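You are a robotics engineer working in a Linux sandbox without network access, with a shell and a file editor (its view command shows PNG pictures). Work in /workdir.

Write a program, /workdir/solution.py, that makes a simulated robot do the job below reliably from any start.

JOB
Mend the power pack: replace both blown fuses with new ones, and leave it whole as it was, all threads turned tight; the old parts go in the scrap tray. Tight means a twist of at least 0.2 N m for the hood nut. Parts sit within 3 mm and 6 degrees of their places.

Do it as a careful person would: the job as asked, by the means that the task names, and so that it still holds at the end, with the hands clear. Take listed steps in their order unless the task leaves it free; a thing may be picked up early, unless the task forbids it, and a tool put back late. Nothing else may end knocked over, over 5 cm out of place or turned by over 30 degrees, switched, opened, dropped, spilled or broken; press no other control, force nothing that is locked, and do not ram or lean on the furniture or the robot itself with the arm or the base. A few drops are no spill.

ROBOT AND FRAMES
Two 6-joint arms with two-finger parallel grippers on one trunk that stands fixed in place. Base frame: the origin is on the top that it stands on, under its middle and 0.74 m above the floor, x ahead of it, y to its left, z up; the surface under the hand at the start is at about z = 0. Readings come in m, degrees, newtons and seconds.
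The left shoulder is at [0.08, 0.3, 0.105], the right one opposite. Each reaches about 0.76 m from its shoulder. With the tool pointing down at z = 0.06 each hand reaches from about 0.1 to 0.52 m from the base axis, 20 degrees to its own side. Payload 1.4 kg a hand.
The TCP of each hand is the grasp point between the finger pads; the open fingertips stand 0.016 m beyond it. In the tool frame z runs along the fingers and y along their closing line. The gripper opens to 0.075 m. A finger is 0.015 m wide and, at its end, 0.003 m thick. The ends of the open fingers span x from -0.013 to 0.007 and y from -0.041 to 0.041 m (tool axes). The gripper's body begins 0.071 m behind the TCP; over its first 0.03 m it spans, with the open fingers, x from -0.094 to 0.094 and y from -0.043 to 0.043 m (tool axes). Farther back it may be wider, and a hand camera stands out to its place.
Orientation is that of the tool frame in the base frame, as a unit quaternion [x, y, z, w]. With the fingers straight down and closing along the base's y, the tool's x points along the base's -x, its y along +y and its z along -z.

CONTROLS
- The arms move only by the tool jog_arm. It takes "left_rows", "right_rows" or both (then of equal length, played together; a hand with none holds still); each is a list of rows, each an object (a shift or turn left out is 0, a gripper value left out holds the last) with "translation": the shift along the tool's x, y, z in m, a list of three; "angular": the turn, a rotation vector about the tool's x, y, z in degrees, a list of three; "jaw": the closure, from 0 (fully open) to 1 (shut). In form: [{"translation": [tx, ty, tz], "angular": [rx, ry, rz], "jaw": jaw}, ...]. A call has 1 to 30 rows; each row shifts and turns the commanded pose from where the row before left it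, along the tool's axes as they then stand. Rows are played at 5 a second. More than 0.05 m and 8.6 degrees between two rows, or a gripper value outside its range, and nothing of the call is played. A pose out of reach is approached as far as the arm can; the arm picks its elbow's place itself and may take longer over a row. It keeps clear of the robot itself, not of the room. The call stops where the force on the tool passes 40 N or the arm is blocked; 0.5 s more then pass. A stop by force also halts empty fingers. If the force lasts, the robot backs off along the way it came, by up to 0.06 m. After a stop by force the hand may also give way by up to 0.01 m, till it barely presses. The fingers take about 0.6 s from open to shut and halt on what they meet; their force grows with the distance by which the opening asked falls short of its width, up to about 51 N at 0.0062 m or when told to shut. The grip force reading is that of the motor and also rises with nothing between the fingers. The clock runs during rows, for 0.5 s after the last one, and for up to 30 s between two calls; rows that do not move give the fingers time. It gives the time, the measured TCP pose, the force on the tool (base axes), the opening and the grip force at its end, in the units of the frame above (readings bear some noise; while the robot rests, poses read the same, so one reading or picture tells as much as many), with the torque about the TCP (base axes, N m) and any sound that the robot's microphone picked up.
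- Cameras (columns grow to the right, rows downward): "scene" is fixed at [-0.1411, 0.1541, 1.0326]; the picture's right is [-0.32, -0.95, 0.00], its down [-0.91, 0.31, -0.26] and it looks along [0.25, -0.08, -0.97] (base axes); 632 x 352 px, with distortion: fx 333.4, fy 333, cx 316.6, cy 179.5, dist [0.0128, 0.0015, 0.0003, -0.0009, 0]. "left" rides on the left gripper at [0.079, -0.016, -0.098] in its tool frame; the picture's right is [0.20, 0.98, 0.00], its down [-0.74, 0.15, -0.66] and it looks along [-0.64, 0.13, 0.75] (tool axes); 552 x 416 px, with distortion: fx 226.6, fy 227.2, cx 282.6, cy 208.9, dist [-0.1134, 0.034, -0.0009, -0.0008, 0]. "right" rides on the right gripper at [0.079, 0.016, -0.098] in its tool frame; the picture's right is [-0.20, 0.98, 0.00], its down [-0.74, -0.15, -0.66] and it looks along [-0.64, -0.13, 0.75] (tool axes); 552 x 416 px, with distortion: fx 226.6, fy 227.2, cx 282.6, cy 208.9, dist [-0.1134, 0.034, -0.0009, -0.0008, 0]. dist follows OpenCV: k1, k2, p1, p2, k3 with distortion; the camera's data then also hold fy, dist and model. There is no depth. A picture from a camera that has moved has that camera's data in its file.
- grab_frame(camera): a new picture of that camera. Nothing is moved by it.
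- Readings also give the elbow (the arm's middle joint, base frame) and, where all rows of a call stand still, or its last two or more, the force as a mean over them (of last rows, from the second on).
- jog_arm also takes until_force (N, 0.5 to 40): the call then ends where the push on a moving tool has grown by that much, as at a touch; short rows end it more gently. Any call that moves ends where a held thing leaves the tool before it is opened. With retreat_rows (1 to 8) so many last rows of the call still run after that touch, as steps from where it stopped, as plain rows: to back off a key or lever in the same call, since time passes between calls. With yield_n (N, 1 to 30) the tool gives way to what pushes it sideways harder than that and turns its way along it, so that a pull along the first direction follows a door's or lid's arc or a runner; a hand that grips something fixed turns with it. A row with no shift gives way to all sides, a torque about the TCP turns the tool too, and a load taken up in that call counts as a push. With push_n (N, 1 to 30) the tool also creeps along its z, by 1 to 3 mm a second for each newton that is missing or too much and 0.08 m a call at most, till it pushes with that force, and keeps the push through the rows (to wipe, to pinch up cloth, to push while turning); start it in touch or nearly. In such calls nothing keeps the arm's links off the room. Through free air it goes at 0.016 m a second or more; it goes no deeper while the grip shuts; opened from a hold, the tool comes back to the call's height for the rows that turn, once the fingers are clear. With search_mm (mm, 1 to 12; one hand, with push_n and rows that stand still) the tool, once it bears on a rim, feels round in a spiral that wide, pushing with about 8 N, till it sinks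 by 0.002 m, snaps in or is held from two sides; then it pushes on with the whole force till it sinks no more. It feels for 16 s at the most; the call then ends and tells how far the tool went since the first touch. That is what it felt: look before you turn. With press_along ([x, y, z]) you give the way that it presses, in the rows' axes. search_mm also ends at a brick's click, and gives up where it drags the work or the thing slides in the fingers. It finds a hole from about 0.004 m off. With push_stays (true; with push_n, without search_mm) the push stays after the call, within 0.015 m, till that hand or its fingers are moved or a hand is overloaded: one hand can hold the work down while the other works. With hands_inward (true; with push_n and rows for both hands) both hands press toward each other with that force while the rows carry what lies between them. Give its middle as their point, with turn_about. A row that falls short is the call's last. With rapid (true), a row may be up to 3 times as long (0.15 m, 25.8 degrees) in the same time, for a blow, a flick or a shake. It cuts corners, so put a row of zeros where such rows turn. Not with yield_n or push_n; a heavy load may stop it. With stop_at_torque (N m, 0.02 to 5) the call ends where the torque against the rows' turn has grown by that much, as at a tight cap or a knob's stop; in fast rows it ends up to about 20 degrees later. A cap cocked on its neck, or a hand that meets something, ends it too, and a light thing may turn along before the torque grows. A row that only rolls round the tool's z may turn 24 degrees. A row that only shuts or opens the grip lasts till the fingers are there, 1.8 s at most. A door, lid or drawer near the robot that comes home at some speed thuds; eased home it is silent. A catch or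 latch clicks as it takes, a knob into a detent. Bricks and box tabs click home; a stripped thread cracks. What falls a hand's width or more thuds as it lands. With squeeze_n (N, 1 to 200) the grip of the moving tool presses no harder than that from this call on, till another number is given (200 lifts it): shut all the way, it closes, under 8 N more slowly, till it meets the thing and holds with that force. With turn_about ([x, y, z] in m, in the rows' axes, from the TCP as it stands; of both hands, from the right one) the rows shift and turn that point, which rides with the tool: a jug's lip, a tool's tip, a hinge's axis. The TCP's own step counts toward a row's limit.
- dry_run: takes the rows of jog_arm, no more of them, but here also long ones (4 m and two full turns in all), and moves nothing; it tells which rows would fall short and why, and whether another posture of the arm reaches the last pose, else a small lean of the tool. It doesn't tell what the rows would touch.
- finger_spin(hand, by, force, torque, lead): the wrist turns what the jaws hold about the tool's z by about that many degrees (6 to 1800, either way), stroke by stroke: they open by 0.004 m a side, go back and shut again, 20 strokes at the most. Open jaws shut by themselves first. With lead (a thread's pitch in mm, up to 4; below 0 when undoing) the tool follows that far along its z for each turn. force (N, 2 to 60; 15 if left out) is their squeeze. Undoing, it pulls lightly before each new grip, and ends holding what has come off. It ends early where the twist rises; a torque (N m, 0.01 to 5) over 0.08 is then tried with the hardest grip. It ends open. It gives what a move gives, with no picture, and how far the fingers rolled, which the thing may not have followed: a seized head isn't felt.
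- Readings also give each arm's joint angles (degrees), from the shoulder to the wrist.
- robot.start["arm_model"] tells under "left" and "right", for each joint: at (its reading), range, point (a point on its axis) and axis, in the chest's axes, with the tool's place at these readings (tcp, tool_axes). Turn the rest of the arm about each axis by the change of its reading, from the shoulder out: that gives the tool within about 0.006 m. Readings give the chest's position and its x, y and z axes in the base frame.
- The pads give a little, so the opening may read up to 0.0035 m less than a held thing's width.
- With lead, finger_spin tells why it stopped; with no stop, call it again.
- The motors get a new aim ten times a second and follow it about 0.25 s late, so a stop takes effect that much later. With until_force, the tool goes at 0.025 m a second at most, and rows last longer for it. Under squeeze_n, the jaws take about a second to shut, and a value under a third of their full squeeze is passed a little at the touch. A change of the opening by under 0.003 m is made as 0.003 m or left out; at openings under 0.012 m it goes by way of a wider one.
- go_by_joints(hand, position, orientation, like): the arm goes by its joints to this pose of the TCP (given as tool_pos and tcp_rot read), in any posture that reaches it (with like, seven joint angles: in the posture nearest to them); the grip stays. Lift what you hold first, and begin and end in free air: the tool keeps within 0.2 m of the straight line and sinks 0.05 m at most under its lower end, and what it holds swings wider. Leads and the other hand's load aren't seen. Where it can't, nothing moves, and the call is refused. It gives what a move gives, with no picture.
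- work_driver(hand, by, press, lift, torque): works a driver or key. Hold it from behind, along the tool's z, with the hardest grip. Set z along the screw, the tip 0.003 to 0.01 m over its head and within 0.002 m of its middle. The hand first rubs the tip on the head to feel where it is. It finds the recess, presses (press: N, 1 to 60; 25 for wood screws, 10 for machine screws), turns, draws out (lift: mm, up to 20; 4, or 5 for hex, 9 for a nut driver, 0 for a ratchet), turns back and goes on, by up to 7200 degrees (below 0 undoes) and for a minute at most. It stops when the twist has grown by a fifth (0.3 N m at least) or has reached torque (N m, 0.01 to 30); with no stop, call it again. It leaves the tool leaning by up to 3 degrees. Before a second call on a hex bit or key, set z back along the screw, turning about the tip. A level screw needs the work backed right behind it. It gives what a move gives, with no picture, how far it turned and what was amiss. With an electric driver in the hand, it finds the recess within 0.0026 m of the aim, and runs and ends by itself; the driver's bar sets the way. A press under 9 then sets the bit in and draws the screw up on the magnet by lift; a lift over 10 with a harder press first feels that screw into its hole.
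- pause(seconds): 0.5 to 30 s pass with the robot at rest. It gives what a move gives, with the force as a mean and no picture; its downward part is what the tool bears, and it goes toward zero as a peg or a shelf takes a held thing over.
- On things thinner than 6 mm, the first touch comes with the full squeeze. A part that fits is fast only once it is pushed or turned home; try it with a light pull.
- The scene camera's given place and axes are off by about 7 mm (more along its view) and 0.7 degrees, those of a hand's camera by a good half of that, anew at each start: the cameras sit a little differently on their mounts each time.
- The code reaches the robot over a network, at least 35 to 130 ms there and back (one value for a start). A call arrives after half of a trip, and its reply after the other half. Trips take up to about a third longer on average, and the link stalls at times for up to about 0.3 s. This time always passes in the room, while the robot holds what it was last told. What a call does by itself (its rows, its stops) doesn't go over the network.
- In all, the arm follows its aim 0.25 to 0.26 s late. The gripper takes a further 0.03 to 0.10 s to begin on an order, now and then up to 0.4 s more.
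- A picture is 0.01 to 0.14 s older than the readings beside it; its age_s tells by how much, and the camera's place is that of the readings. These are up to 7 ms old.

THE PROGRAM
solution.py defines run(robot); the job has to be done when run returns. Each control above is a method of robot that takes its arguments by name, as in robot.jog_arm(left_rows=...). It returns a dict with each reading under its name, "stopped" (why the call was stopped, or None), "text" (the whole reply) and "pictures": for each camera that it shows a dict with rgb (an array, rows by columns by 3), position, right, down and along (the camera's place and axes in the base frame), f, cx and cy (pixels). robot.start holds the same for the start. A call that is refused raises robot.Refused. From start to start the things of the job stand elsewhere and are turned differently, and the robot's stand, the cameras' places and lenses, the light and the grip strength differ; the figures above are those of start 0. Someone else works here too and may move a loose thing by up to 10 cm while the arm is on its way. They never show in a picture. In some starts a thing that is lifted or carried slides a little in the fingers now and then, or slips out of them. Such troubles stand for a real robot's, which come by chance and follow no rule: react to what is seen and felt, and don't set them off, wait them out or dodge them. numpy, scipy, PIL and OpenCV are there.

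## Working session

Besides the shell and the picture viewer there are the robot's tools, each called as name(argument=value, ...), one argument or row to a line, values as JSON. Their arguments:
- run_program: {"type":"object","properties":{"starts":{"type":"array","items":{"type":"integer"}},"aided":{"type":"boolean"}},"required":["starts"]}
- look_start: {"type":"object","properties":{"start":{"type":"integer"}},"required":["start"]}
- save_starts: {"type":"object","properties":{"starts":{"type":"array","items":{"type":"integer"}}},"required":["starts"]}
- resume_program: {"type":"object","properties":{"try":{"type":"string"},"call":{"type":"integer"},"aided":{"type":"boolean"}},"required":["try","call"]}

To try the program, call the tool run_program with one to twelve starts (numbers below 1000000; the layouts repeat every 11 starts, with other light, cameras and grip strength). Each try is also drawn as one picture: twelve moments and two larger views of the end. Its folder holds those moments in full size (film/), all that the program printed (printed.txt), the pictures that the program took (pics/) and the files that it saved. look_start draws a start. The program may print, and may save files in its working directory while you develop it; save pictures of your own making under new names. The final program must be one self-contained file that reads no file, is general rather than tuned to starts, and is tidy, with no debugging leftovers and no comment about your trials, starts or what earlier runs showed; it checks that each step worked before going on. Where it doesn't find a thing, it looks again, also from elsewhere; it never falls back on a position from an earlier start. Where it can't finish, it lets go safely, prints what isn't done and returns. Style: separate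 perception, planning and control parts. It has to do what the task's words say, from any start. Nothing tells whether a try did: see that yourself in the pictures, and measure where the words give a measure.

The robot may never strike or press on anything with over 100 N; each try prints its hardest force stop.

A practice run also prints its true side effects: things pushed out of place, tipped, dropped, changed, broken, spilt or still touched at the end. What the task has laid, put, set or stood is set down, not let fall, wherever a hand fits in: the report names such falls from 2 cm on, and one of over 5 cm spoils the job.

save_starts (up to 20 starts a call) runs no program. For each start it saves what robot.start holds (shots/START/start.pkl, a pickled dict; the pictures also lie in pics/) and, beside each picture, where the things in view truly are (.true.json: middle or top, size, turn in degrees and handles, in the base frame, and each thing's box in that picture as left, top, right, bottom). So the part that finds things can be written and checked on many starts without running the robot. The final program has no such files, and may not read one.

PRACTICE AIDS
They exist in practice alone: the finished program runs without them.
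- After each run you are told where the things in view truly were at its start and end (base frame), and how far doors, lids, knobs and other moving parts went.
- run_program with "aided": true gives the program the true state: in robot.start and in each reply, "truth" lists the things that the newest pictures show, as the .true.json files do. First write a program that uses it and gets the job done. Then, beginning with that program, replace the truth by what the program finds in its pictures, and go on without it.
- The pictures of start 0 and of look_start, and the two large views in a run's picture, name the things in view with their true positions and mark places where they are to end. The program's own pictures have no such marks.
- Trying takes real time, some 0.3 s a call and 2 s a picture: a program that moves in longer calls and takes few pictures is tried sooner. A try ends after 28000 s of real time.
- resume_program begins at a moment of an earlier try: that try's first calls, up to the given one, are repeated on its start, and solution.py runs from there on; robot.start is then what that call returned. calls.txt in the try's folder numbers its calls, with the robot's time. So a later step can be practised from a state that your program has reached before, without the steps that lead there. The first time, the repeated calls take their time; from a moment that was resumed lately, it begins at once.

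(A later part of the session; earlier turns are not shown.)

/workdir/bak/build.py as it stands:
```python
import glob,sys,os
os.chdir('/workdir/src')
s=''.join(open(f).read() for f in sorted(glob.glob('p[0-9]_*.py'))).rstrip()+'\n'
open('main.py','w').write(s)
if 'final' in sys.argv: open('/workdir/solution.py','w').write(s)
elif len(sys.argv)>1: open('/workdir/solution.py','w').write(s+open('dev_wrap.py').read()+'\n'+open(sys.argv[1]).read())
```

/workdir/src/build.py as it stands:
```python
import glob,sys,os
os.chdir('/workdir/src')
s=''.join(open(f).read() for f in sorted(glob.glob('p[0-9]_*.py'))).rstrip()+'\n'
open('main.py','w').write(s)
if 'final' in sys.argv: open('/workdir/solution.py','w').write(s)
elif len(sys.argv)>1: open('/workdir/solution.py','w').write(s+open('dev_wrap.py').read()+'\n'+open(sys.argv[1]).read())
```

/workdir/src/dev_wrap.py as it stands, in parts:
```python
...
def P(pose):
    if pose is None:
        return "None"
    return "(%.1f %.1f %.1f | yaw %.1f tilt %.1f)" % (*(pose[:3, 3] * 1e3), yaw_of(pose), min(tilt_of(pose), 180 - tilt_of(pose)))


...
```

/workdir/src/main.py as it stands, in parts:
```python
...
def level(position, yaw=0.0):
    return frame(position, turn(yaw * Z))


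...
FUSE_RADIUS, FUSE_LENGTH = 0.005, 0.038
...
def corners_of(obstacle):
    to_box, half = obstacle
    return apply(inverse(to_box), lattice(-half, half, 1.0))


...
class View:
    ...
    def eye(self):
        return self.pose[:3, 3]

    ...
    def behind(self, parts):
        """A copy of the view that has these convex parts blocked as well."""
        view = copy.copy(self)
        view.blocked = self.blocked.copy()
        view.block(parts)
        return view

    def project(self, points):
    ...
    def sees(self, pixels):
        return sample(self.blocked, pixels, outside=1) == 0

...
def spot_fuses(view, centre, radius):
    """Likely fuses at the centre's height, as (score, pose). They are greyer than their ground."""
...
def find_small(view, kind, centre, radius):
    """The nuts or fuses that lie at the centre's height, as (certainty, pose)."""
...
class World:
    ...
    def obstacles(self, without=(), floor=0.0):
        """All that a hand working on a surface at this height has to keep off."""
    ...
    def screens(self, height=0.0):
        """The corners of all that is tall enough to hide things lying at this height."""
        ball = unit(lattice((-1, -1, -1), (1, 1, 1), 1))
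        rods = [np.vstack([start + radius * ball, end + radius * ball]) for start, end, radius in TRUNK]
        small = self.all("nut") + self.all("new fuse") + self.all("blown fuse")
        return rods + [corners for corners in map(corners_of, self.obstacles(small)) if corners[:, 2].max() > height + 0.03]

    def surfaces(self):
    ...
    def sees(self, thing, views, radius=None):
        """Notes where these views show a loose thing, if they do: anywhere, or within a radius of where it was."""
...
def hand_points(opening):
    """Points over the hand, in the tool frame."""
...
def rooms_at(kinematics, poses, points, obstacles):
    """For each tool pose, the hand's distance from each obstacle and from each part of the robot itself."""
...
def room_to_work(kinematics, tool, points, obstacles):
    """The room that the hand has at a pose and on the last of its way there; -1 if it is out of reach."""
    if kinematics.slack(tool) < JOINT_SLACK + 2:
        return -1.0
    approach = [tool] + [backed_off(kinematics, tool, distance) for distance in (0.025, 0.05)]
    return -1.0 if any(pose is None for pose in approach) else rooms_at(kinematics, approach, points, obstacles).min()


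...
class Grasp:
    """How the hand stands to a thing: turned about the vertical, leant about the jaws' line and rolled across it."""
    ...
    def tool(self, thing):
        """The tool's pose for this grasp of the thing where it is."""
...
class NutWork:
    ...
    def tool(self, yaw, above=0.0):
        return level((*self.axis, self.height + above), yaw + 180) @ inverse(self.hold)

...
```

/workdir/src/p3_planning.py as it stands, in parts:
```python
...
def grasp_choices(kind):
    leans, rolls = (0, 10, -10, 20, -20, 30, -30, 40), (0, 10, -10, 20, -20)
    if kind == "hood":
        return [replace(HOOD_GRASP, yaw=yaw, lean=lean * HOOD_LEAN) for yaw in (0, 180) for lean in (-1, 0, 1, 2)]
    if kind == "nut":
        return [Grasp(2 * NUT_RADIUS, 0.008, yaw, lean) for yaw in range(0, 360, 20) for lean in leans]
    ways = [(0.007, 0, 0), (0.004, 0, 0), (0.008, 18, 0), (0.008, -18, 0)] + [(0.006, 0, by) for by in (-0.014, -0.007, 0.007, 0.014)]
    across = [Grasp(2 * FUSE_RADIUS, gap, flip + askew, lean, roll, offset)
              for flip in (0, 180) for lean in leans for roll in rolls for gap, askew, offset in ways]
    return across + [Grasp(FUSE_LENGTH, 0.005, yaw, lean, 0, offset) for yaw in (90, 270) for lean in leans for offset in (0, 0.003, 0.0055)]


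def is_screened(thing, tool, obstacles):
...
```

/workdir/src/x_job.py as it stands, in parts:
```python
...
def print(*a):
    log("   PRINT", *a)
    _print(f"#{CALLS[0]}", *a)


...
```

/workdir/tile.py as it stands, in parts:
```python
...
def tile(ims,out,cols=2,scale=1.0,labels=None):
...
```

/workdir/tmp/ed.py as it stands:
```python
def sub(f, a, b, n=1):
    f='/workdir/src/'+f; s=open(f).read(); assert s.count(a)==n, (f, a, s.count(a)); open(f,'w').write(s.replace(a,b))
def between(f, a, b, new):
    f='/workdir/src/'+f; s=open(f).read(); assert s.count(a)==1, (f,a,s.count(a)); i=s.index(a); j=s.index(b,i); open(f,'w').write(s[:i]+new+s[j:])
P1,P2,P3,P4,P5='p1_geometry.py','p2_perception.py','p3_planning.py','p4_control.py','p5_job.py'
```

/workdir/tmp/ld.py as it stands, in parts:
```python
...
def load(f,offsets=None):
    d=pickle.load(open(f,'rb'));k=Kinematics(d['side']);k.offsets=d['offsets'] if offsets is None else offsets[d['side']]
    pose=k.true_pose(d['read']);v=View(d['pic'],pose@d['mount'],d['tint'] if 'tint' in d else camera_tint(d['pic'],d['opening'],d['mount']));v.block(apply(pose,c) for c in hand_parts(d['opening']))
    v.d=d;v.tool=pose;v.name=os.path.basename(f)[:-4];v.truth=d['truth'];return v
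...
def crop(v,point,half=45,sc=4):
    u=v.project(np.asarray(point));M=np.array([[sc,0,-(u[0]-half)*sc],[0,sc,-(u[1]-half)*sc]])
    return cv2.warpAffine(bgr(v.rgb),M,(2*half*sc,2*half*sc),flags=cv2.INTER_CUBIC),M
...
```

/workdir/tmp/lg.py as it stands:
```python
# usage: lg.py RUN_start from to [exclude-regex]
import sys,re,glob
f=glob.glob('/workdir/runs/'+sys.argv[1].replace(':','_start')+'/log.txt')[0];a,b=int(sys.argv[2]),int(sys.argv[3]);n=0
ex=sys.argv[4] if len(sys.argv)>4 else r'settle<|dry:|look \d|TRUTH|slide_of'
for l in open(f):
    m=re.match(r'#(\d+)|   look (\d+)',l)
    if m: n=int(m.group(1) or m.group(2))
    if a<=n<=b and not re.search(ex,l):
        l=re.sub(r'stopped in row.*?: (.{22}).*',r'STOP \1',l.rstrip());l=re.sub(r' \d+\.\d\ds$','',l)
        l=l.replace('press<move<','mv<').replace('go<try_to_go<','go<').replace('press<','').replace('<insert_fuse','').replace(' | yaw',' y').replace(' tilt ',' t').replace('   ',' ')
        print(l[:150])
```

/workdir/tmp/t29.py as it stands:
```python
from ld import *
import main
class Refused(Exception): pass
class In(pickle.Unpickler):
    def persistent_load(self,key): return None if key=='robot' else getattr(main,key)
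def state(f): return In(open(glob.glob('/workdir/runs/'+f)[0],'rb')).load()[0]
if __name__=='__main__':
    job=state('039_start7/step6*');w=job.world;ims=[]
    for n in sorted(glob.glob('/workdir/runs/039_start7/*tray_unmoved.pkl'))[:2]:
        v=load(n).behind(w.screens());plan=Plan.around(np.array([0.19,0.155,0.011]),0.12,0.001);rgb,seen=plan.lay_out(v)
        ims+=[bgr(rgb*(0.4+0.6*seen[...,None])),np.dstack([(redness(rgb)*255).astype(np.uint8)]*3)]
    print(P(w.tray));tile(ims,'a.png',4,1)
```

```bash
cd /workdir/tmp; cat > t92.py <<'EOF'
from t29 import *
import main
res=[x for x in pickle.load(open('mc0.p','rb'))+pickle.load(open('mc1.p','rb')) if x[3]>1e9]
res.append((59,level((-0.021,-0.051,0.005),-22),))
for s,p,*_ in res:
    job=state('049_start%d/step8_*'%s);w=job.world;K=[a.kinematics for a in job.arms];fuse=job.new[0];fuse.pose=p;job.new[1].place=None
    obs=w.obstacles(without=[fuse]);out=[]
    gs=[Grasp(FUSE_LENGTH,0.004,yaw+sk,lean,roll,off) for yaw in (90,270) for sk in (0,-10,10) for lean in (-40,-30,-20,-10,0,10,20,30,40,45) for roll in (0,) for off in (-0.008,-0.0055,0,0.0055,0.008)]
    gs+=[Grasp(0.01,gap,yaw+sk,lean,roll,off) for yaw in (0,180) for gap in (0.003,) for sk in (0,) for lean in (-30,-15,0,15,30,45) for roll in (-40,-30,-20,0,20,30,40) for off in (-0.02,-0.014,0.014,0.02)]
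    for k in K:
        for g in gs:
            t=g.tool(fuse);r=room_to_work(k,t,hand_points(g.opening),obs)
            if r>-1: out.append((r,k,g))
    out.sort(key=lambda x:-x[0])
    print(s,P(p)[:28])
    for r,k,g in out[:3]:
        rr=rooms_at(k,[g.tool(fuse)],hand_points(g.opening),obs)[0]
        print('    %.1f'%(r*1e3),k.sign,[round(v,4) for v in (g.width,g.yaw,g.lean,g.roll,g.offset)],'obs %.0f'%(rr[:len(obs)].min()*1e3),(rr[len(obs):][[0,1,2,5,6,7]]*1e3).round())
EOF
python3 t92.py
```

```text
59 (13.5 -53.9 5.0 | yaw -158.8
    -6.0 -1 [0.01, 0, -30, -40, 0.02] obs 47 [ -6.   9.  59.  -3.  42. 198.]
    -6.0 1 [0.038, 90, 10, 0, 0.0055] obs 18 [-5. -6.  2. 11.  9. 20.]
    -6.3 1 [0.038, 100, 10, 0, 0.008] obs 12 [-6. -4.  1.  6. 11. 12.]
61 (17.3 57.5 5.0 | yaw -40.3 t
    2.8 1 [0.01, 0, 0, -40, -0.02] obs 9 [  3.  18.  51.  31.  76. 174.]
    2.3 1 [0.01, 0, 45, -30, -0.02] obs 23 [  2.  17.  61.  31.  76. 201.]
    2.3 -1 [0.01, 180, 15, 30, 0.02] obs 14 [  2.  17.  35.  45.  81. 124.]
61 (46.2 33.0 5.0 | yaw -40.3 t
    -2.0 1 [0.038, 270, 45, 0, -0.008] obs -0 [-2. 13. 22. 19. 64. 90.]
    -2.2 1 [0.038, 80, -30, 0, 0.008] obs -2 [-0. 15. 21. 25. 70. 88.]
    -2.5 1 [0.038, 80, -20, 0, 0.008] obs -3 [ 1. 16. -1. 30. 75. 18.]
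61 (44.4 35.2 5.0 | yaw -40.3 t
    -1.0 1 [0.038, 270, 45, 0, -0.008] obs 1 [-1. 14. 22. 22. 67. 92.]
    -1.7 1 [0.038, 260, 45, 0, -0.008] obs -2 [ 3. 18. 24. 33. 78. 98.]
    -1.7 1 [0.038, 260, 45, 0, -0.0055] obs -2 [ 1. 16. 22. 26. 71. 91.]
65 (35.3 48.6 5.0 | yaw -11.7 t
    4.5 1 [0.01, 0, 30, -40, 0.02] obs 9 [  4.  19.  42.   8.  53. 142.]
    2.7 1 [0.01, 0, 15, -40, 0.02] obs 14 [  3.  18.  50.   3.  48. 156.]
    2.2 1 [0.01, 180, 0, 40, -0.02] obs 18 [  3.  18.  51.   2.  47. 166.]
65 (33.9 49.3 5.0 | yaw -11.7 t
    3.8 1 [0.01, 0, 30, -40, 0.02] obs 8 [  4.  19.  42.   6.  51. 144.]
    1.3 1 [0.01, 0, 15, -40, 0.02] obs 15 [  2.  17.  50.   1.  46. 156.]
    1.3 1 [0.038, 260, 45, 0, -0.008] obs 6 [ 1. 16. 23. 16. 61. 87.]
65 (-9.0 55.9 5.0 | yaw -160.0 
    3.1 1 [0.038, 80, 45, 0, -0.008] obs 8 [ 3. 18. 16. 23. 68. 69.]
    2.2 1 [0.038, 80, 40, 0, -0.008] obs 17 [ 2. 13.  7. 21. 61. 41.]
    0.7 1 [0.038, 80, 45, 0, -0.0055] obs 7 [ 1. 16. 14. 16. 61. 62.]
65 (-4.6 57.7 5.0 | yaw -160.0 
    2.4 1 [0.038, 80, 45, 0, -0.008] obs 11 [ 2. 17. 17. 30. 75. 73.]
    1.5 1 [0.038, 80, 40, 0, -0.008] obs 18 [ 1. 13.  7. 28. 64. 44.]
    0.0 1 [0.038, 80, 45, 0, -0.0055] obs 9 [ 0. 15. 14. 23. 68. 65.]
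59 (-21.0 -51.0 5.0 | yaw -22.0
    1.9 -1 [0.038, 90, 45, 0, -0.008] obs 68 [ 2. 17. 12. 16. 61. 51.]
    1.0 -1 [0.038, 90, 40, 0, -0.008] obs 68 [ 1. 12.  3. 13. 53. 23.]
    -0.4 -1 [0.038, 90, 45, 0, -0.0055] obs 68 [-0. 15. 10.  8. 53. 44.]
```

```bash
cd /workdir/src; cat > /workdir/tmp/e1.py <<'EOF'
from ed import *
sub(P3,"""    return across + [Grasp(FUSE_LENGTH, 0.005, yaw, lean, 0, offset) for yaw in (90, 270) for lean in leans for offset in (0, 0.003, 0.0055)]
""","""    return across + [Grasp(FUSE_LENGTH, 0.005, yaw, lean, 0, offset)
                     for yaw in (90, 270) for lean in (*leans, 45) for offset in (0, 0.003, 0.0055, -0.0055, -0.008)]
""")
EOF
PYTHONPATH=/workdir/tmp python3 /workdir/tmp/e1.py; python3 build.py; cd ../tmp; cat ld.py; python3 lg.py 046:37 296 480 'settle<|dry:|TRUTH|slide_of|^#|detour' | head -50; ls /workdir/runs/046_start37/*search*.pkl | wc -l
```

```text
import sys,time,json,glob,pickle,os; sys.path.insert(0,'/workdir/src'); sys.path.insert(0,'/workdir')
from main import *
from tile import tile
np.set_printoptions(precision=4,suppress=True,linewidth=170)
def P(pose):
    if pose is None: return "None"
    return "(%.1f %.1f %.1f | yaw %.1f tilt %.1f)" % (*(pose[:3, 3] * 1e3), yaw_of(pose), min(tilt_of(pose), 180 - tilt_of(pose)))
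def load(f,offsets=None):
    d=pickle.load(open(f,'rb'));k=Kinematics(d['side']);k.offsets=d['offsets'] if offsets is None else offsets[d['side']]
    pose=k.true_pose(d['read']);v=View(d['pic'],pose@d['mount'],d['tint'] if 'tint' in d else camera_tint(d['pic'],d['opening'],d['mount']));v.block(apply(pose,c) for c in hand_parts(d['opening']))
    v.d=d;v.tool=pose;v.name=os.path.basename(f)[:-4];v.truth=d['truth'];return v
def survey_views(run,cal=True):
    pack,off=pickle.load(open(run+'/calib.p','rb'))
    return pack,[load(f,off if cal else {'left':np.zeros(6),'right':np.zeros(6)}) for f in sorted(glob.glob(run+'/*_run.pkl'))]
def bgr(rgb): return np.clip(rgb,0,255).astype(np.uint8)[:,:,::-1].copy()
def truth(v,name):
    return [level(t['centre'],t['yaw']) for t in v.truth if t['name']==name and 'centre' in t]
TP=level((0.135,-0.06,0),-90)
def truth_in(v,name,pack): return [pack@inverse(TP)@t for t in truth(v,name)]
def crop(v,point,half=45,sc=4):
    u=v.project(np.asarray(point));M=np.array([[sc,0,-(u[0]-half)*sc],[0,sc,-(u[1]-half)*sc]])
    return cv2.warpAffine(bgr(v.rgb),M,(2*half*sc,2*half*sc),flags=cv2.INTER_CUBIC),M
def dots(im,M,px,col=(0,0,255)):
    for p in np.reshape(px,(-1,2)):
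        q=M[:,:2]@p+M[:,2];cv2.circle(im,(int(round(q[0])),int(round(q[1]))),1,col,-1)
def true_world(vs,pack):
    w=World(pack=pack);w.things.append(Thing('hood',pack));fs={}
    for v in vs:
        for t in truth_in(v,'scrap tray',pack): w.tray=shifted(t,-t[2,3]*Z)
        for t in truth_in(v,'fuse rest',pack): w.rest=shifted(t,-t[2,3]*Z)
        for t in truth_in(v,'power pack leaflet',pack): w.leaflet=shifted(t,-t[2,3]*Z)@frame((0,-0.096,0))
        for t in truth_in(v,'new fuse',pack): fs[tuple(t[:3,3].round(3))]=t
    w.fuses=list(fs.values());return w
def rel(a,b):
    if a is None: return 'None'
    d=inverse(b)@a;return '(%5.1f %5.1f %5.1f %5.1f)'%(*(d[:3,3]*1e3),(yaw_of(d)+90)%180-90)
 look 296_l_close_in
 sees new fuse True table (17.5 -103.5 5.0 y -160.0 t0.0)
 approach -> ('right', Grasp(width=0.01, gap=0.007, yaw=0, lean=0, roll=-10, offset=0))
 look 302_r_close_in
 sees new fuse True table (-27.2 -43.4 5.0 y 178.8 t0.0)
 PRINT Trying to fit the second new fuse: no hand gets at the new fuse.
 look 324_r_search
 sees new fuse False None (-27.2 -43.4 5.0 y 178.8 t0.0)
 look 330_l_search
 sees new fuse False None (-27.2 -43.4 5.0 y 178.8 t0.0)
 look 333_l_search
 sees new fuse False None (-27.2 -43.4 5.0 y 178.8 t0.0)
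 look 341_r_search
 sees new fuse False None (-27.2 -43.4 5.0 y 178.8 t0.0)
 look 344_r_search
 sees new fuse False None (-27.2 -43.4 5.0 y 178.8 t0.0)
 look 347_r_search
 sees new fuse False None (-27.2 -43.4 5.0 y 178.8 t0.0)
 look 365_r_search
 sees new fuse False None (-27.2 -43.4 5.0 y 178.8 t0.0)
 look 369_r_search
 sees new fuse False None (-27.2 -43.4 5.0 y 178.8 t0.0)
 look 372_r_search
 sees new fuse False None (-27.2 -43.4 5.0 y 178.8 t0.0)
 look 377_l_search
 sees new fuse False None (-27.2 -43.4 5.0 y 178.8 t0.0)
 look 380_l_search
 sees new fuse False None (-27.2 -43.4 5.0 y 178.8 t0.0)
 look 383_l_search
 sees new fuse False None (-27.2 -43.4 5.0 y 178.8 t0.0)
 look 386_l_search
 sees new fuse False None (-27.2 -43.4 5.0 y 178.8 t0.0)
 look 404_l_search
 sees new fuse False None (-27.2 -43.4 5.0 y 178.8 t0.0)
 look 409_r_search
 sees new fuse False None (-27.2 -43.4 5.0 y 178.8 t0.0)
 look 412_r_search
 sees new fuse False None (-27.2 -43.4 5.0 y 178.8 t0.0)
 look 415_r_search
 sees new fuse False None (-27.2 -43.4 5.0 y 178.8 t0.0)
 look 418_r_search
 sees new fuse False None (-27.2 -43.4 5.0 y 178.8 t0.0)
 look 421_r_search
 sees new fuse False None (-27.2 -43.4 5.0 y 178.8 t0.0)
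 look 425_r_search
 sees new fuse False None (-27.2 -43.4 5.0 y 178.8 t0.0)
 look 428_r_search
 sees new fuse False None (-27.2 -43.4 5.0 y 178.8 t0.0)
 look 431_r_search
 sees new fuse False None (-27.2 -43.4 5.0 y 178.8 t0.0)
41
```

```bash
cd /workdir/tmp; cat > t93.py <<'EOF'
from t29 import *
job=state('046_start37/step9_*');w=job.world;ims=[]
fp=np.array([-0.021,-0.051,0.005])
for f in sorted(glob.glob('/workdir/runs/046_start37/[34]*_r_*.pkl')):
    v=load(f);u=v.project(fp)
    if not v.sees(u[None])[0] or len(ims)>=12: continue
    b=v.behind(w.screens());im,M=crop(v,fp,60,3)
    m=cv2.warpAffine(b.blocked,M,im.shape[:2][::-1]);c,_=cv2.findContours(m,cv2.RETR_LIST,cv2.CHAIN_APPROX_NONE);cv2.drawContours(im,c,-1,(0,0,255),1)
    r=[(round(c,2),P(p)[:18]) for c,p in find_small(b,'new fuse',fp,0.03)];print(v.name,v.eye.round(2),r,[round(float(s),2) for s,_ in spot_fuses(b,fp,0.03)])
    cv2.putText(im,v.name,(3,14),0,0.5,(0,255,255));ims.append(im)
tile(ims,'a.png',4,1)
EOF
python3 t93.py
```

```text
302_r_close_in [ 0.11 -0.12  0.16] [(np.float64(0.67), '(-27.2 -43.4 5.0 |')] [0.67]
324_r_search [ 0.03 -0.2   0.26] [] []
341_r_search [-0.02 -0.23  0.26] [] []
344_r_search [ 0.09 -0.2   0.26] [(np.float64(0.3), '(-20.4 -49.6 5.0 |'), (np.float64(0.12), '(-48.8 -49.1 5.0 |')] [0.37, 0.35]
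347_r_search [-0.05 -0.14  0.26] [] []
365_r_search [ 0.06 -0.1   0.25] [(np.float64(0.25), '(-31.5 -46.0 5.0 |'), (np.float64(0.3), '(-22.0 -45.9 5.0 |')] [0.54, 0.34]
415_r_search [ 0.11 -0.14  0.26] [(np.float64(0.36), '(-23.8 -42.9 5.0 |'), (np.float64(0.21), '(-46.2 -41.5 5.0 |')] [0.42, 0.37]
421_r_search [ 0.02 -0.14  0.26] [] [0.33]
474_r_search [ 0.25 -0.12  0.26] [(np.float64(0.65), '(-18.7 -49.2 5.0 |')] [0.73]
492_r_search [ 0.03 -0.2   0.26] [] []
495_r_search [ 0.06 -0.1   0.25] [(np.float64(0.29), '(-32.3 -46.3 5.0 |')] [0.56]
```

View /workdir/tmp/a.png

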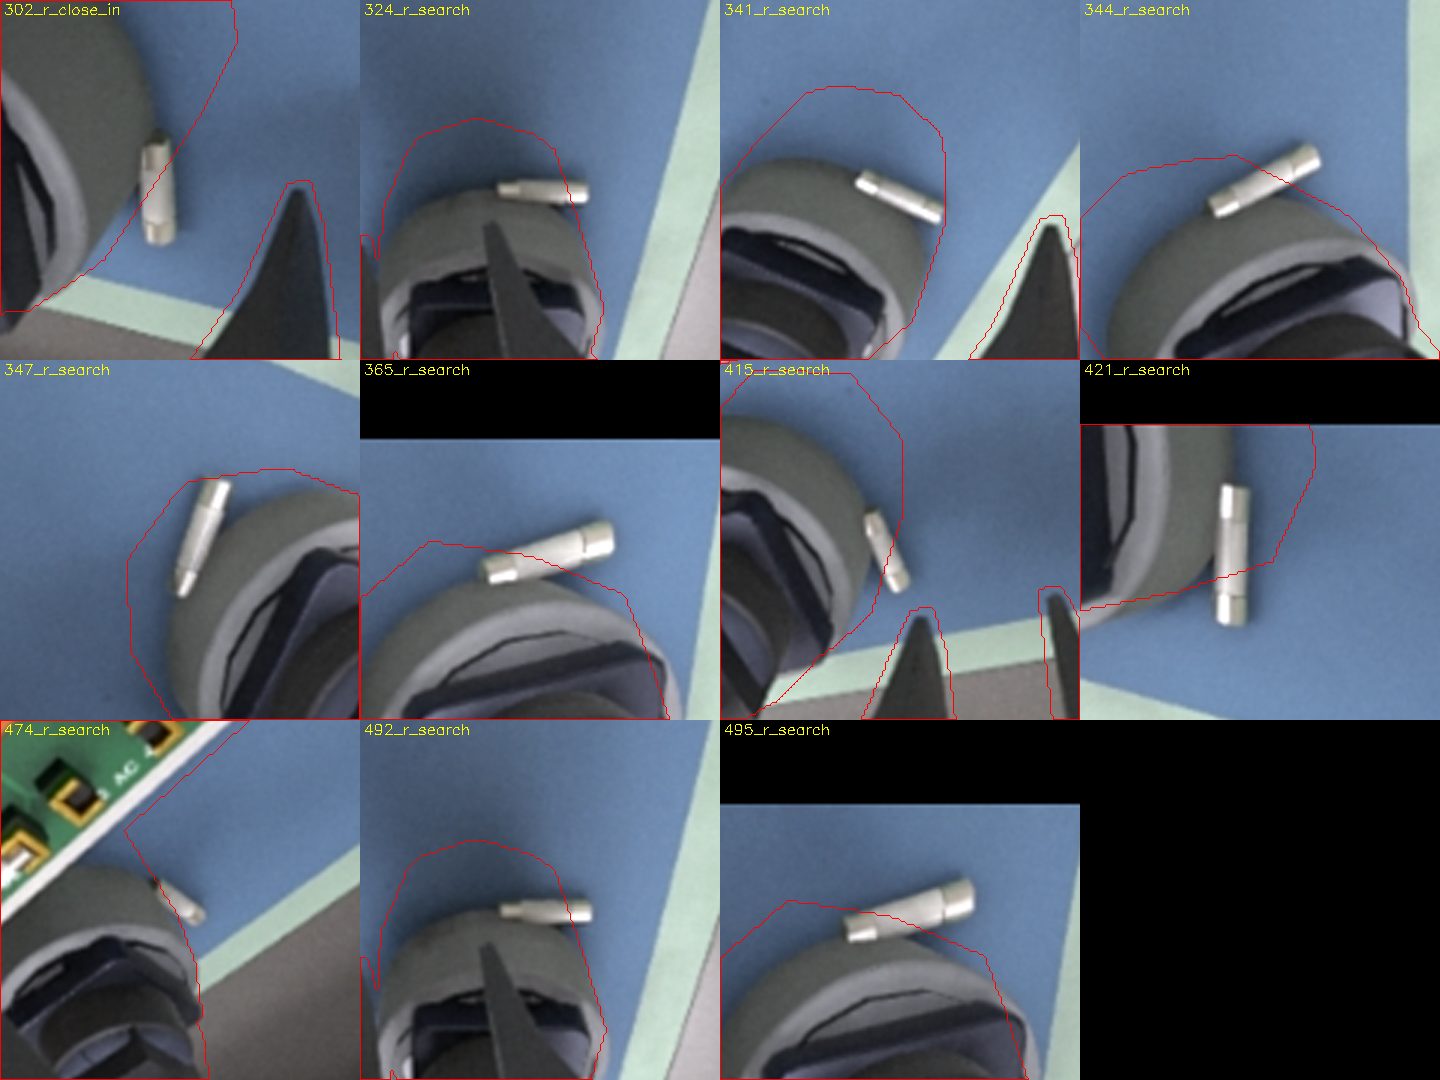

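```bash
cd /workdir/src; cat > /workdir/tmp/e1.py <<'EOF'
from ed import *
sub(P2,"""        return rods + [corners for corners in map(corners_of, self.obstacles(small)) if corners[:, 2].max() > height + 0.03]
""","""        parts = rods + [corners_of(obstacle) for obstacle in self.obstacles(small)]
        return [np.maximum(corners, (-np.inf, -np.inf, height)) for corners in parts if corners[:, 2].max() > height + 0.03]
""")
EOF
PYTHONPATH=/workdir/tmp python3 /workdir/tmp/e1.py; python3 build.py; cd ../tmp; python3 t93.py
```

```text
302_r_close_in [ 0.11 -0.12  0.16] [(np.float64(0.71), '(-27.2 -43.3 5.0 |'), (np.float64(0.09), '(-52.1 -38.6 5.0 |')] [0.71, 0.3]
324_r_search [ 0.03 -0.2   0.26] [(np.float64(0.19), '(-31.8 -45.1 5.0 |'), (np.float64(0.32), '(-22.5 -45.3 5.0 |')] [0.5, 0.37]
341_r_search [-0.02 -0.23  0.26] [(np.float64(0.14), '(-34.0 -43.0 5.0 |')] [0.38]
344_r_search [ 0.09 -0.2   0.26] [(np.float64(0.75), '(-20.4 -49.5 5.0 |'), (np.float64(0.12), '(-38.6 -49.7 5.0 |')] [0.77, 0.34]
347_r_search [-0.05 -0.14  0.26] [(np.float64(0.45), '(-23.1 -44.6 5.0 |')] [0.5, 0.34]
365_r_search [ 0.06 -0.1   0.25] [(np.float64(0.64), '(-22.5 -45.9 5.0 |')] [0.71]
415_r_search [ 0.11 -0.14  0.26] [(np.float64(0.53), '(-23.8 -42.7 5.0 |')] [0.53]
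421_r_search [ 0.02 -0.14  0.26] [(np.float64(0.56), '(-27.6 -41.8 5.0 |')] [0.57, 0.33]
474_r_search [ 0.25 -0.12  0.26] [(np.float64(0.65), '(-18.7 -49.2 5.0 |')] [0.73]
492_r_search [ 0.03 -0.2   0.26] [(np.float64(0.53), '(-23.9 -45.5 5.0 |')] [0.57]
495_r_search [ 0.06 -0.1   0.25] [(np.float64(0.7), '(-22.3 -46.2 5.0 |'), (np.float64(0.14), '(-36.4 -46.4 5.0 |')] [0.72, 0.32]
```

```bash
cd /workdir && ls src && wc -l src/*.py && cat src/build.py && cat src/rs.sh
```

```text
build.py
dev_wrap.py
main.py
p0_head.py
p1_geometry.py
p2_perception.py
p3_planning.py
p4_control.py
p5_job.py
rs.sh
x_dry.py
x_fuse.py
x_job.py
x_nut.py
x_survey.py
x_t.py
     6 src/build.py
   114 src/dev_wrap.py
  2185 src/main.py
    19 src/p0_head.py
   256 src/p1_geometry.py
   689 src/p2_perception.py
   353 src/p3_planning.py
   366 src/p4_control.py
   502 src/p5_job.py
    33 src/x_dry.py
    37 src/x_fuse.py
   118 src/x_job.py
    27 src/x_nut.py
    64 src/x_survey.py
     9 src/x_t.py
  4778 total
import glob,sys,os
os.chdir('/workdir/src')
s=''.join(open(f).read() for f in sorted(glob.glob('p[0-9]_*.py'))).rstrip()+'\n'
open('main.py','w').write(s)
if 'final' in sys.argv: open('/workdir/solution.py','w').write(s)
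elif len(sys.argv)>1: open('/workdir/solution.py','w').write(s+open('dev_wrap.py').read()+'\n'+open(sys.argv[1]).read())
#!/bin/bash
# usage: rs.sh RUN STEP   (no args: no resume)
cd /workdir/src
if [ -z "$1" ]; then sed -i 's|^RESUME = .*|RESUME = None|' x_job.py; else f=$(ls /workdir/runs/$1*/step$2_*.p | tail -1); echo $f; sed -i "s|^RESUME = .*|RESUME = '$f'|" x_job.py; fi
python3 build.py x_job.py
```

```bash
cd /workdir && cat src/p0_head.py src/p1_geometry.py
```

```text
"""Mends the power pack: both blown fuses go to the scrap tray, two new ones go in,
and the hood is put back and screwed tight.

Lengths are in metres and angles in degrees. A pose is a 4 x 4 matrix in the base frame.
The file has five parts: geometry, perception, planning, control and the job itself.
"""
import copy
import functools
import itertools
import re
from dataclasses import dataclass, field, replace

import cv2
import numpy as np
from scipy.ndimage import map_coordinates
from scipy.optimize import least_squares
from scipy.spatial import ConvexHull
from scipy.spatial.transform import Rotation

# ======================================================================================
# Geometry: frames, the arms' kinematics and the shapes of the things
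# ======================================================================================

X, Y, Z = np.eye(3)
FINGERS_DOWN = np.diag([-1.0, 1.0, -1.0])
HALF_TURN = np.diag([-1.0, -1.0, 1.0, 1.0])
inverse = np.linalg.inv


def turn(vector):
    """The rotation for a rotation vector in degrees."""
    return cv2.Rodrigues(np.radians(np.asarray(vector, float)))[0]


def turn_between(start, end):
    """The rotation vector (base axes) that turns one pose into another."""
    return Rotation.from_matrix(end[:3, :3] @ start[:3, :3].T).as_rotvec(degrees=True)


def frame(position=(0, 0, 0), rotation=np.eye(3)):
    pose = np.eye(4)
    pose[:3, :3], pose[:3, 3] = rotation, position
    return pose


def level(position, yaw=0.0):
    return frame(position, turn(yaw * Z))


def levelled(pose, height=0.0):
    """The pose with its tilt taken out, at this height."""
    return level((*pose[:2, 3], height), yaw_of(pose))


def pointing_down(position, yaw):
    """A tool pose; at yaw 0 the hand's camera is on the side toward -x."""
    return frame(position, turn(yaw * Z) @ FINGERS_DOWN)


def shifted(pose, by):
    return frame(pose[:3, 3] + by, pose[:3, :3])


def turned(pose, vector):
    """The pose turned about its own origin by a rotation vector in base axes."""
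    return frame(pose[:3, 3], turn(vector) @ pose[:3, :3])


def apply(pose, points):
    return np.asarray(points, float) @ pose[:3, :3].T + pose[:3, 3]


def yaw_of(pose):
    return np.degrees(np.arctan2(pose[1, 0], pose[0, 0]))


def tilt_of(pose):
    return np.degrees(np.arccos(np.clip(pose[2, 2], -1, 1)))


def apart(a, b):
    """The horizontal distance between two poses."""
    return np.linalg.norm(a[:2, 3] - b[:2, 3])


def wrapped(degrees, period=360):
    return (degrees + period / 2) % period - period / 2


def aligned(pose, like):
    """The pose, or the same turned half round, whichever is more like another."""
    return pose if pose[:2, 0] @ like[:2, 0] >= 0 else pose @ HALF_TURN


def unit(vectors):
    return vectors / np.maximum(np.linalg.norm(vectors, axis=-1, keepdims=True), 1e-12)


def heading(degrees):
    return turn(degrees * Z) @ X


def lattice(low, high, step):
    """Points that fill a box, at most a step apart."""
    counts = np.ceil(np.subtract(high, low) / step - 1e-6).astype(int) + 1
    return np.array(list(itertools.product(*(np.linspace(*axis) for axis in zip(low, high, counts)))))


def straight_line(start, end, step, turn_step=7.0):
    """Evenly spaced poses from just after start up to end."""
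    shift, rotation = end[:3, 3] - start[:3, 3], turn_between(start, end)
    count = int(np.ceil(max(np.linalg.norm(shift) / step, np.linalg.norm(rotation) / turn_step, 1)))
    return [turned(shifted(start, shift * t), rotation * t) for t in np.arange(1, count + 1) / count]


class Kinematics:
    """One arm. Its true joint angles are the motors' readings plus `offsets`."""

    LIMITS = np.array([[-148, 173], [-88, 118], [2, 175], [-88, 88], [2, 178], [-118, 118]], float)
    UPPER_ARM, FOREARM, WRIST, TOOL = 0.264, (0.245, 0, 0.06), 0.074, np.array([0.044, 0, 0.1663])

    def __init__(self, side):
        self.sign = 1 if side == "left" else -1
        self.base = np.array([0.06, 0.3 * self.sign, 0.105])
        self.offsets = np.zeros(6)

    def skeleton(self, q):
        """The shoulder, the elbow, the wrist's frame (x pointing outward) and the tool's pose."""
        plane = turn(-self.sign * q[0] * Z)
        shoulder = self.base + plane @ (0.02 * X)
        elbow = shoulder + plane @ turn(q[1] * Y) @ (self.UPPER_ARM * Z)
        pitched = plane @ turn((q[1] + q[2] + q[3] - 180) * Y)
        wrist = elbow + plane @ turn((q[1] + q[2] - 90) * Y) @ self.FOREARM - pitched @ (self.WRIST * Z)
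        rotation = pitched @ turn(self.sign * (q[4] - 90) * X) @ turn(self.sign * q[5] * Z) @ FINGERS_DOWN
        return shoulder, elbow, frame(wrist, pitched), frame(wrist + rotation @ self.TOOL, rotation)

    def forward(self, q):
        return self.skeleton(q)[3]

    def joints(self, pose):
        """The joint angles for a pose; where it is too far, those of the stretched arm, off limits."""
        wrist = pose[:3, 3] - pose[:3, :3] @ self.TOOL - self.base
        bearing = np.degrees(np.arctan2(wrist[1], wrist[0]))
        hand = turn(-bearing * Z) @ pose[:3, :3] @ FINGERS_DOWN
        pitch = np.arctan2(hand[0, 2], hand[2, 2])
        roll = -np.arcsin(np.clip(hand[1, 2], -1, 1))
        spin = np.arctan2(hand[1, 0], hand[1, 1])
        out = np.hypot(wrist[0], wrist[1]) - 0.02 + self.WRIST * np.sin(pitch)
        up = wrist[2] + self.WRIST * np.cos(pitch)
        upper, fore = self.UPPER_ARM, np.linalg.norm(self.FOREARM)
        cosine = (out ** 2 + up ** 2 - upper ** 2 - fore ** 2) / (2 * upper * fore)
        if abs(cosine) > 0.98:
            return np.full(6, 999.0)
        bend = np.arccos(cosine)
        shoulder = np.arctan2(out, up) - np.arctan2(fore * np.sin(bend), upper + fore * cosine)
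        elbow = bend + np.arctan2(self.FOREARM[2], self.FOREARM[0])
        return np.degrees([-self.sign * np.radians(bearing), shoulder, elbow, pitch + np.pi - shoulder - elbow,
                           self.sign * roll + np.pi / 2, self.sign * spin])

    def true_pose(self, read):
        return self.forward(self.joints(read) + self.offsets)

    def read_pose(self, true):
        return self.forward(self.joints(true) - self.offsets)

    def slack(self, true):
        """How far the nearest joint is from its limit with the tool at this pose."""
        q = self.joints(true) - self.offsets
        return min((q - self.LIMITS[:, 0]).min(), (self.LIMITS[:, 1] - q).min())

    def bearing(self, pose):
        return np.degrees(np.arctan2(pose[1, 3] - self.base[1], pose[0, 3] - self.base[0]))

    def polar(self, radius, bearing, height):
        return np.append((self.base + radius * heading(bearing))[:2], height)


# The pack's frame lies on the table under its middle, with x along it and y toward its back.
# The hood's frame has the same origin while the hood is on.
PACK_HALF = np.array([0.09, 0.06])
DECK, HOOD_TOP, HANDLE_TOP, STUD_TOP = 0.046, 0.09, 0.118, 0.101
BOARD_HALF = np.array([0.082, 0.052])
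STUDS = [np.array([x, 0, STUD_TOP]) for x in (-0.072, 0.072)]
HOLDERS = [np.array([x, -0.028, 0.0615]) for x in (-0.029, 0.029)]  # the middles of seated fuses
SLOT_PITCH, SLOT_WIDTH, SLOT_SPAN, SLOTS = 0.008, 0.00236, (0.024, 0.050), 13
NUT_RADIUS, NUT_HEIGHT, THREAD_PITCH = 0.013, 0.014, 0.001
NUT_SEATED, NUT_FREE = HOOD_TOP + NUT_HEIGHT / 2, 0.103  # the heights of its middle at the two ends of the thread
FUSE_RADIUS, FUSE_LENGTH = 0.005, 0.038
TRAY_HALF, TRAY_FLOOR, TRAY_RIM = np.array([0.065, 0.05]), 0.004, 0.022
REST_HALF, REST_BASE, REST_TOP = np.array([0.03, 0.045]), 0.01, 0.022
CRADLES = [np.array([x, y, 0]) for x in (-0.015, 0.015) for y in (-0.024, 0.024)]  # on the fuse rest
LEAFLET_WIDTH, LEAFLET_LEAN, LEAFLET_LENGTH = 0.42, 33.0, 0.32
HANDLE_WIDTH = 0.015
HEIGHT_AT_REST = {"hood": -DECK, "nut": NUT_HEIGHT / 2, "new fuse": FUSE_RADIUS, "blown fuse": FUSE_RADIUS}  # of the origin
FINGERTIP = 0.0156  # beyond the TCP
CAMERA = np.array([0.079, 0, -0.098])  # about where it is in the tool frame


def cylinder(radius, *heights):
    """Points on level circles about the z axis."""
    return np.array([radius * heading(angle) + height * Z for height in heights for angle in range(0, 360, 12)])


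FUSE_SHAPE = [cylinder(FUSE_RADIUS, -FUSE_LENGTH / 2, FUSE_LENGTH / 2)[:, ::-1]]
TRAY_SHAPE = [np.vstack([corner + cylinder(0.008, 0, TRAY_RIM) for corner in lattice((*0.008 - TRAY_HALF, 0), (*TRAY_HALF - 0.008, 0), 1)])]
SHAPES = {"nut": [cylinder(0.0127, NUT_HEIGHT / 2), cylinder(0.003, NUT_HEIGHT / 2)], "tray": TRAY_SHAPE,
          "stud": [cylinder(0.003, HOOD_TOP - STUD_TOP, 0)], "new fuse": FUSE_SHAPE, "blown fuse": FUSE_SHAPE}


def finger_outline(z, opening):
    """The corners of the cross-section of the finger on the +y side, at this tool z."""
    far = max(-0.005 - 0.92 * (FINGERTIP - z), -0.051)
    thickness = np.interp(z, [-0.05, -0.014, FINGERTIP], [0.0238, 0.00855, 0.0025])
    inner = opening / 2
    return np.array([[0.0067, inner, z], [0.0067, inner + thickness, z],
                     [far, inner + max(thickness / 2, 0.0025), z], [far, inner, z]])


def hand_parts(opening):
    """The hand as convex parts, each given by its corners in the tool frame."""
    heights = (FINGERTIP, -0.014, -0.035, -0.05, -0.065)
    fingers = [np.vstack([finger_outline(a, opening), finger_outline(b, opening)]) * [1, side, 1]
               for side in (1, -1) for a, b in zip(heights, heights[1:])]
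    half = max(0.045, opening / 2 + 0.024)
    return fingers + [np.array(list(itertools.product((-0.094, 0.008), (-half, half), (-0.053, -0.14))))]


def box(pose, low, high):
    """An obstacle between two corners of a frame, as (inverse pose of its middle, half size)."""
    low, high = np.asarray(low, float), np.asarray(high, float)
    return inverse(pose @ frame((low + high) / 2)), (high - low) / 2


def block(pose, half, bottom, top):
    return box(pose, (-half[0], -half[1], bottom), (half[0], half[1], top))


def corners_of(obstacle):
    to_box, half = obstacle
    return apply(inverse(to_box), lattice(-half, half, 1.0))


def boxes_of(thing):
    if thing.kind == "hood":
        return [block(thing.pose, PACK_HALF, DECK, HOOD_TOP), block(thing.pose, (0.032, 0.008), HOOD_TOP, HANDLE_TOP)]
    if thing.kind == "nut":
        return [block(thing.pose, (NUT_RADIUS, NUT_RADIUS), -NUT_HEIGHT / 2, NUT_HEIGHT / 2)]
    return [block(thing.pose, (FUSE_LENGTH / 2, FUSE_RADIUS), -FUSE_RADIUS, FUSE_RADIUS)]


def distances_to(points, obstacles):
    """For each obstacle, each point's distance from it; below zero inside it."""
    beyond = np.array([np.abs(apply(to_box, points)) - half for to_box, half in obstacles])
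    return np.linalg.norm(np.maximum(beyond, 0), axis=-1) + np.minimum(beyond.max(-1), 0)


def distance_to(points, obstacles):
    return distances_to(points, obstacles).min(0)


def distance_to_rod(points, start, end, radius):
    offsets, rod = points - start, np.subtract(end, start)
    share = np.clip((offsets * rod).sum(-1) / (rod * rod).sum(-1), 0, 1)
    return np.linalg.norm(offsets - share[..., None] * rod, axis=-1) - radius


# The robot's own work place: its table, the bench to the left of that, the wall to the right and the arms' foot plates.
TABLE_MIDDLE, TABLE_HALF = frame((0.3, -0.078, 0)), np.array([0.4, 0.508])
TABLE = block(TABLE_MIDDLE, TABLE_HALF, -0.1, 0)
FURNITURE = [box(frame(), (-0.2, 0.435, -0.1), (0.8, 0.8, 0.145)), box(frame(), (-0.2, -0.8, -0.1), (0.8, -0.595, 0.6))]
FOOT_PLATES = [block(frame((0.06, y, 0)), (0.04, 0.104), -0.01, 0.008) for y in (0.3, -0.3)]
TRUNK = [((0, 0, -0.05), (0, 0, 0.03), 0.05), ((0, 0, 0), (0, 0, 0.075), 0.035), ((0, 0, 0.09), (-0.14, 0, 0.5), 0.018),
         ((0.06, 0.3, 0), (0.06, 0.3, 0.1), 0.04), ((0.06, -0.3, 0), (0.06, -0.3, 0.1), 0.04)]  # rods: ends and radius
```

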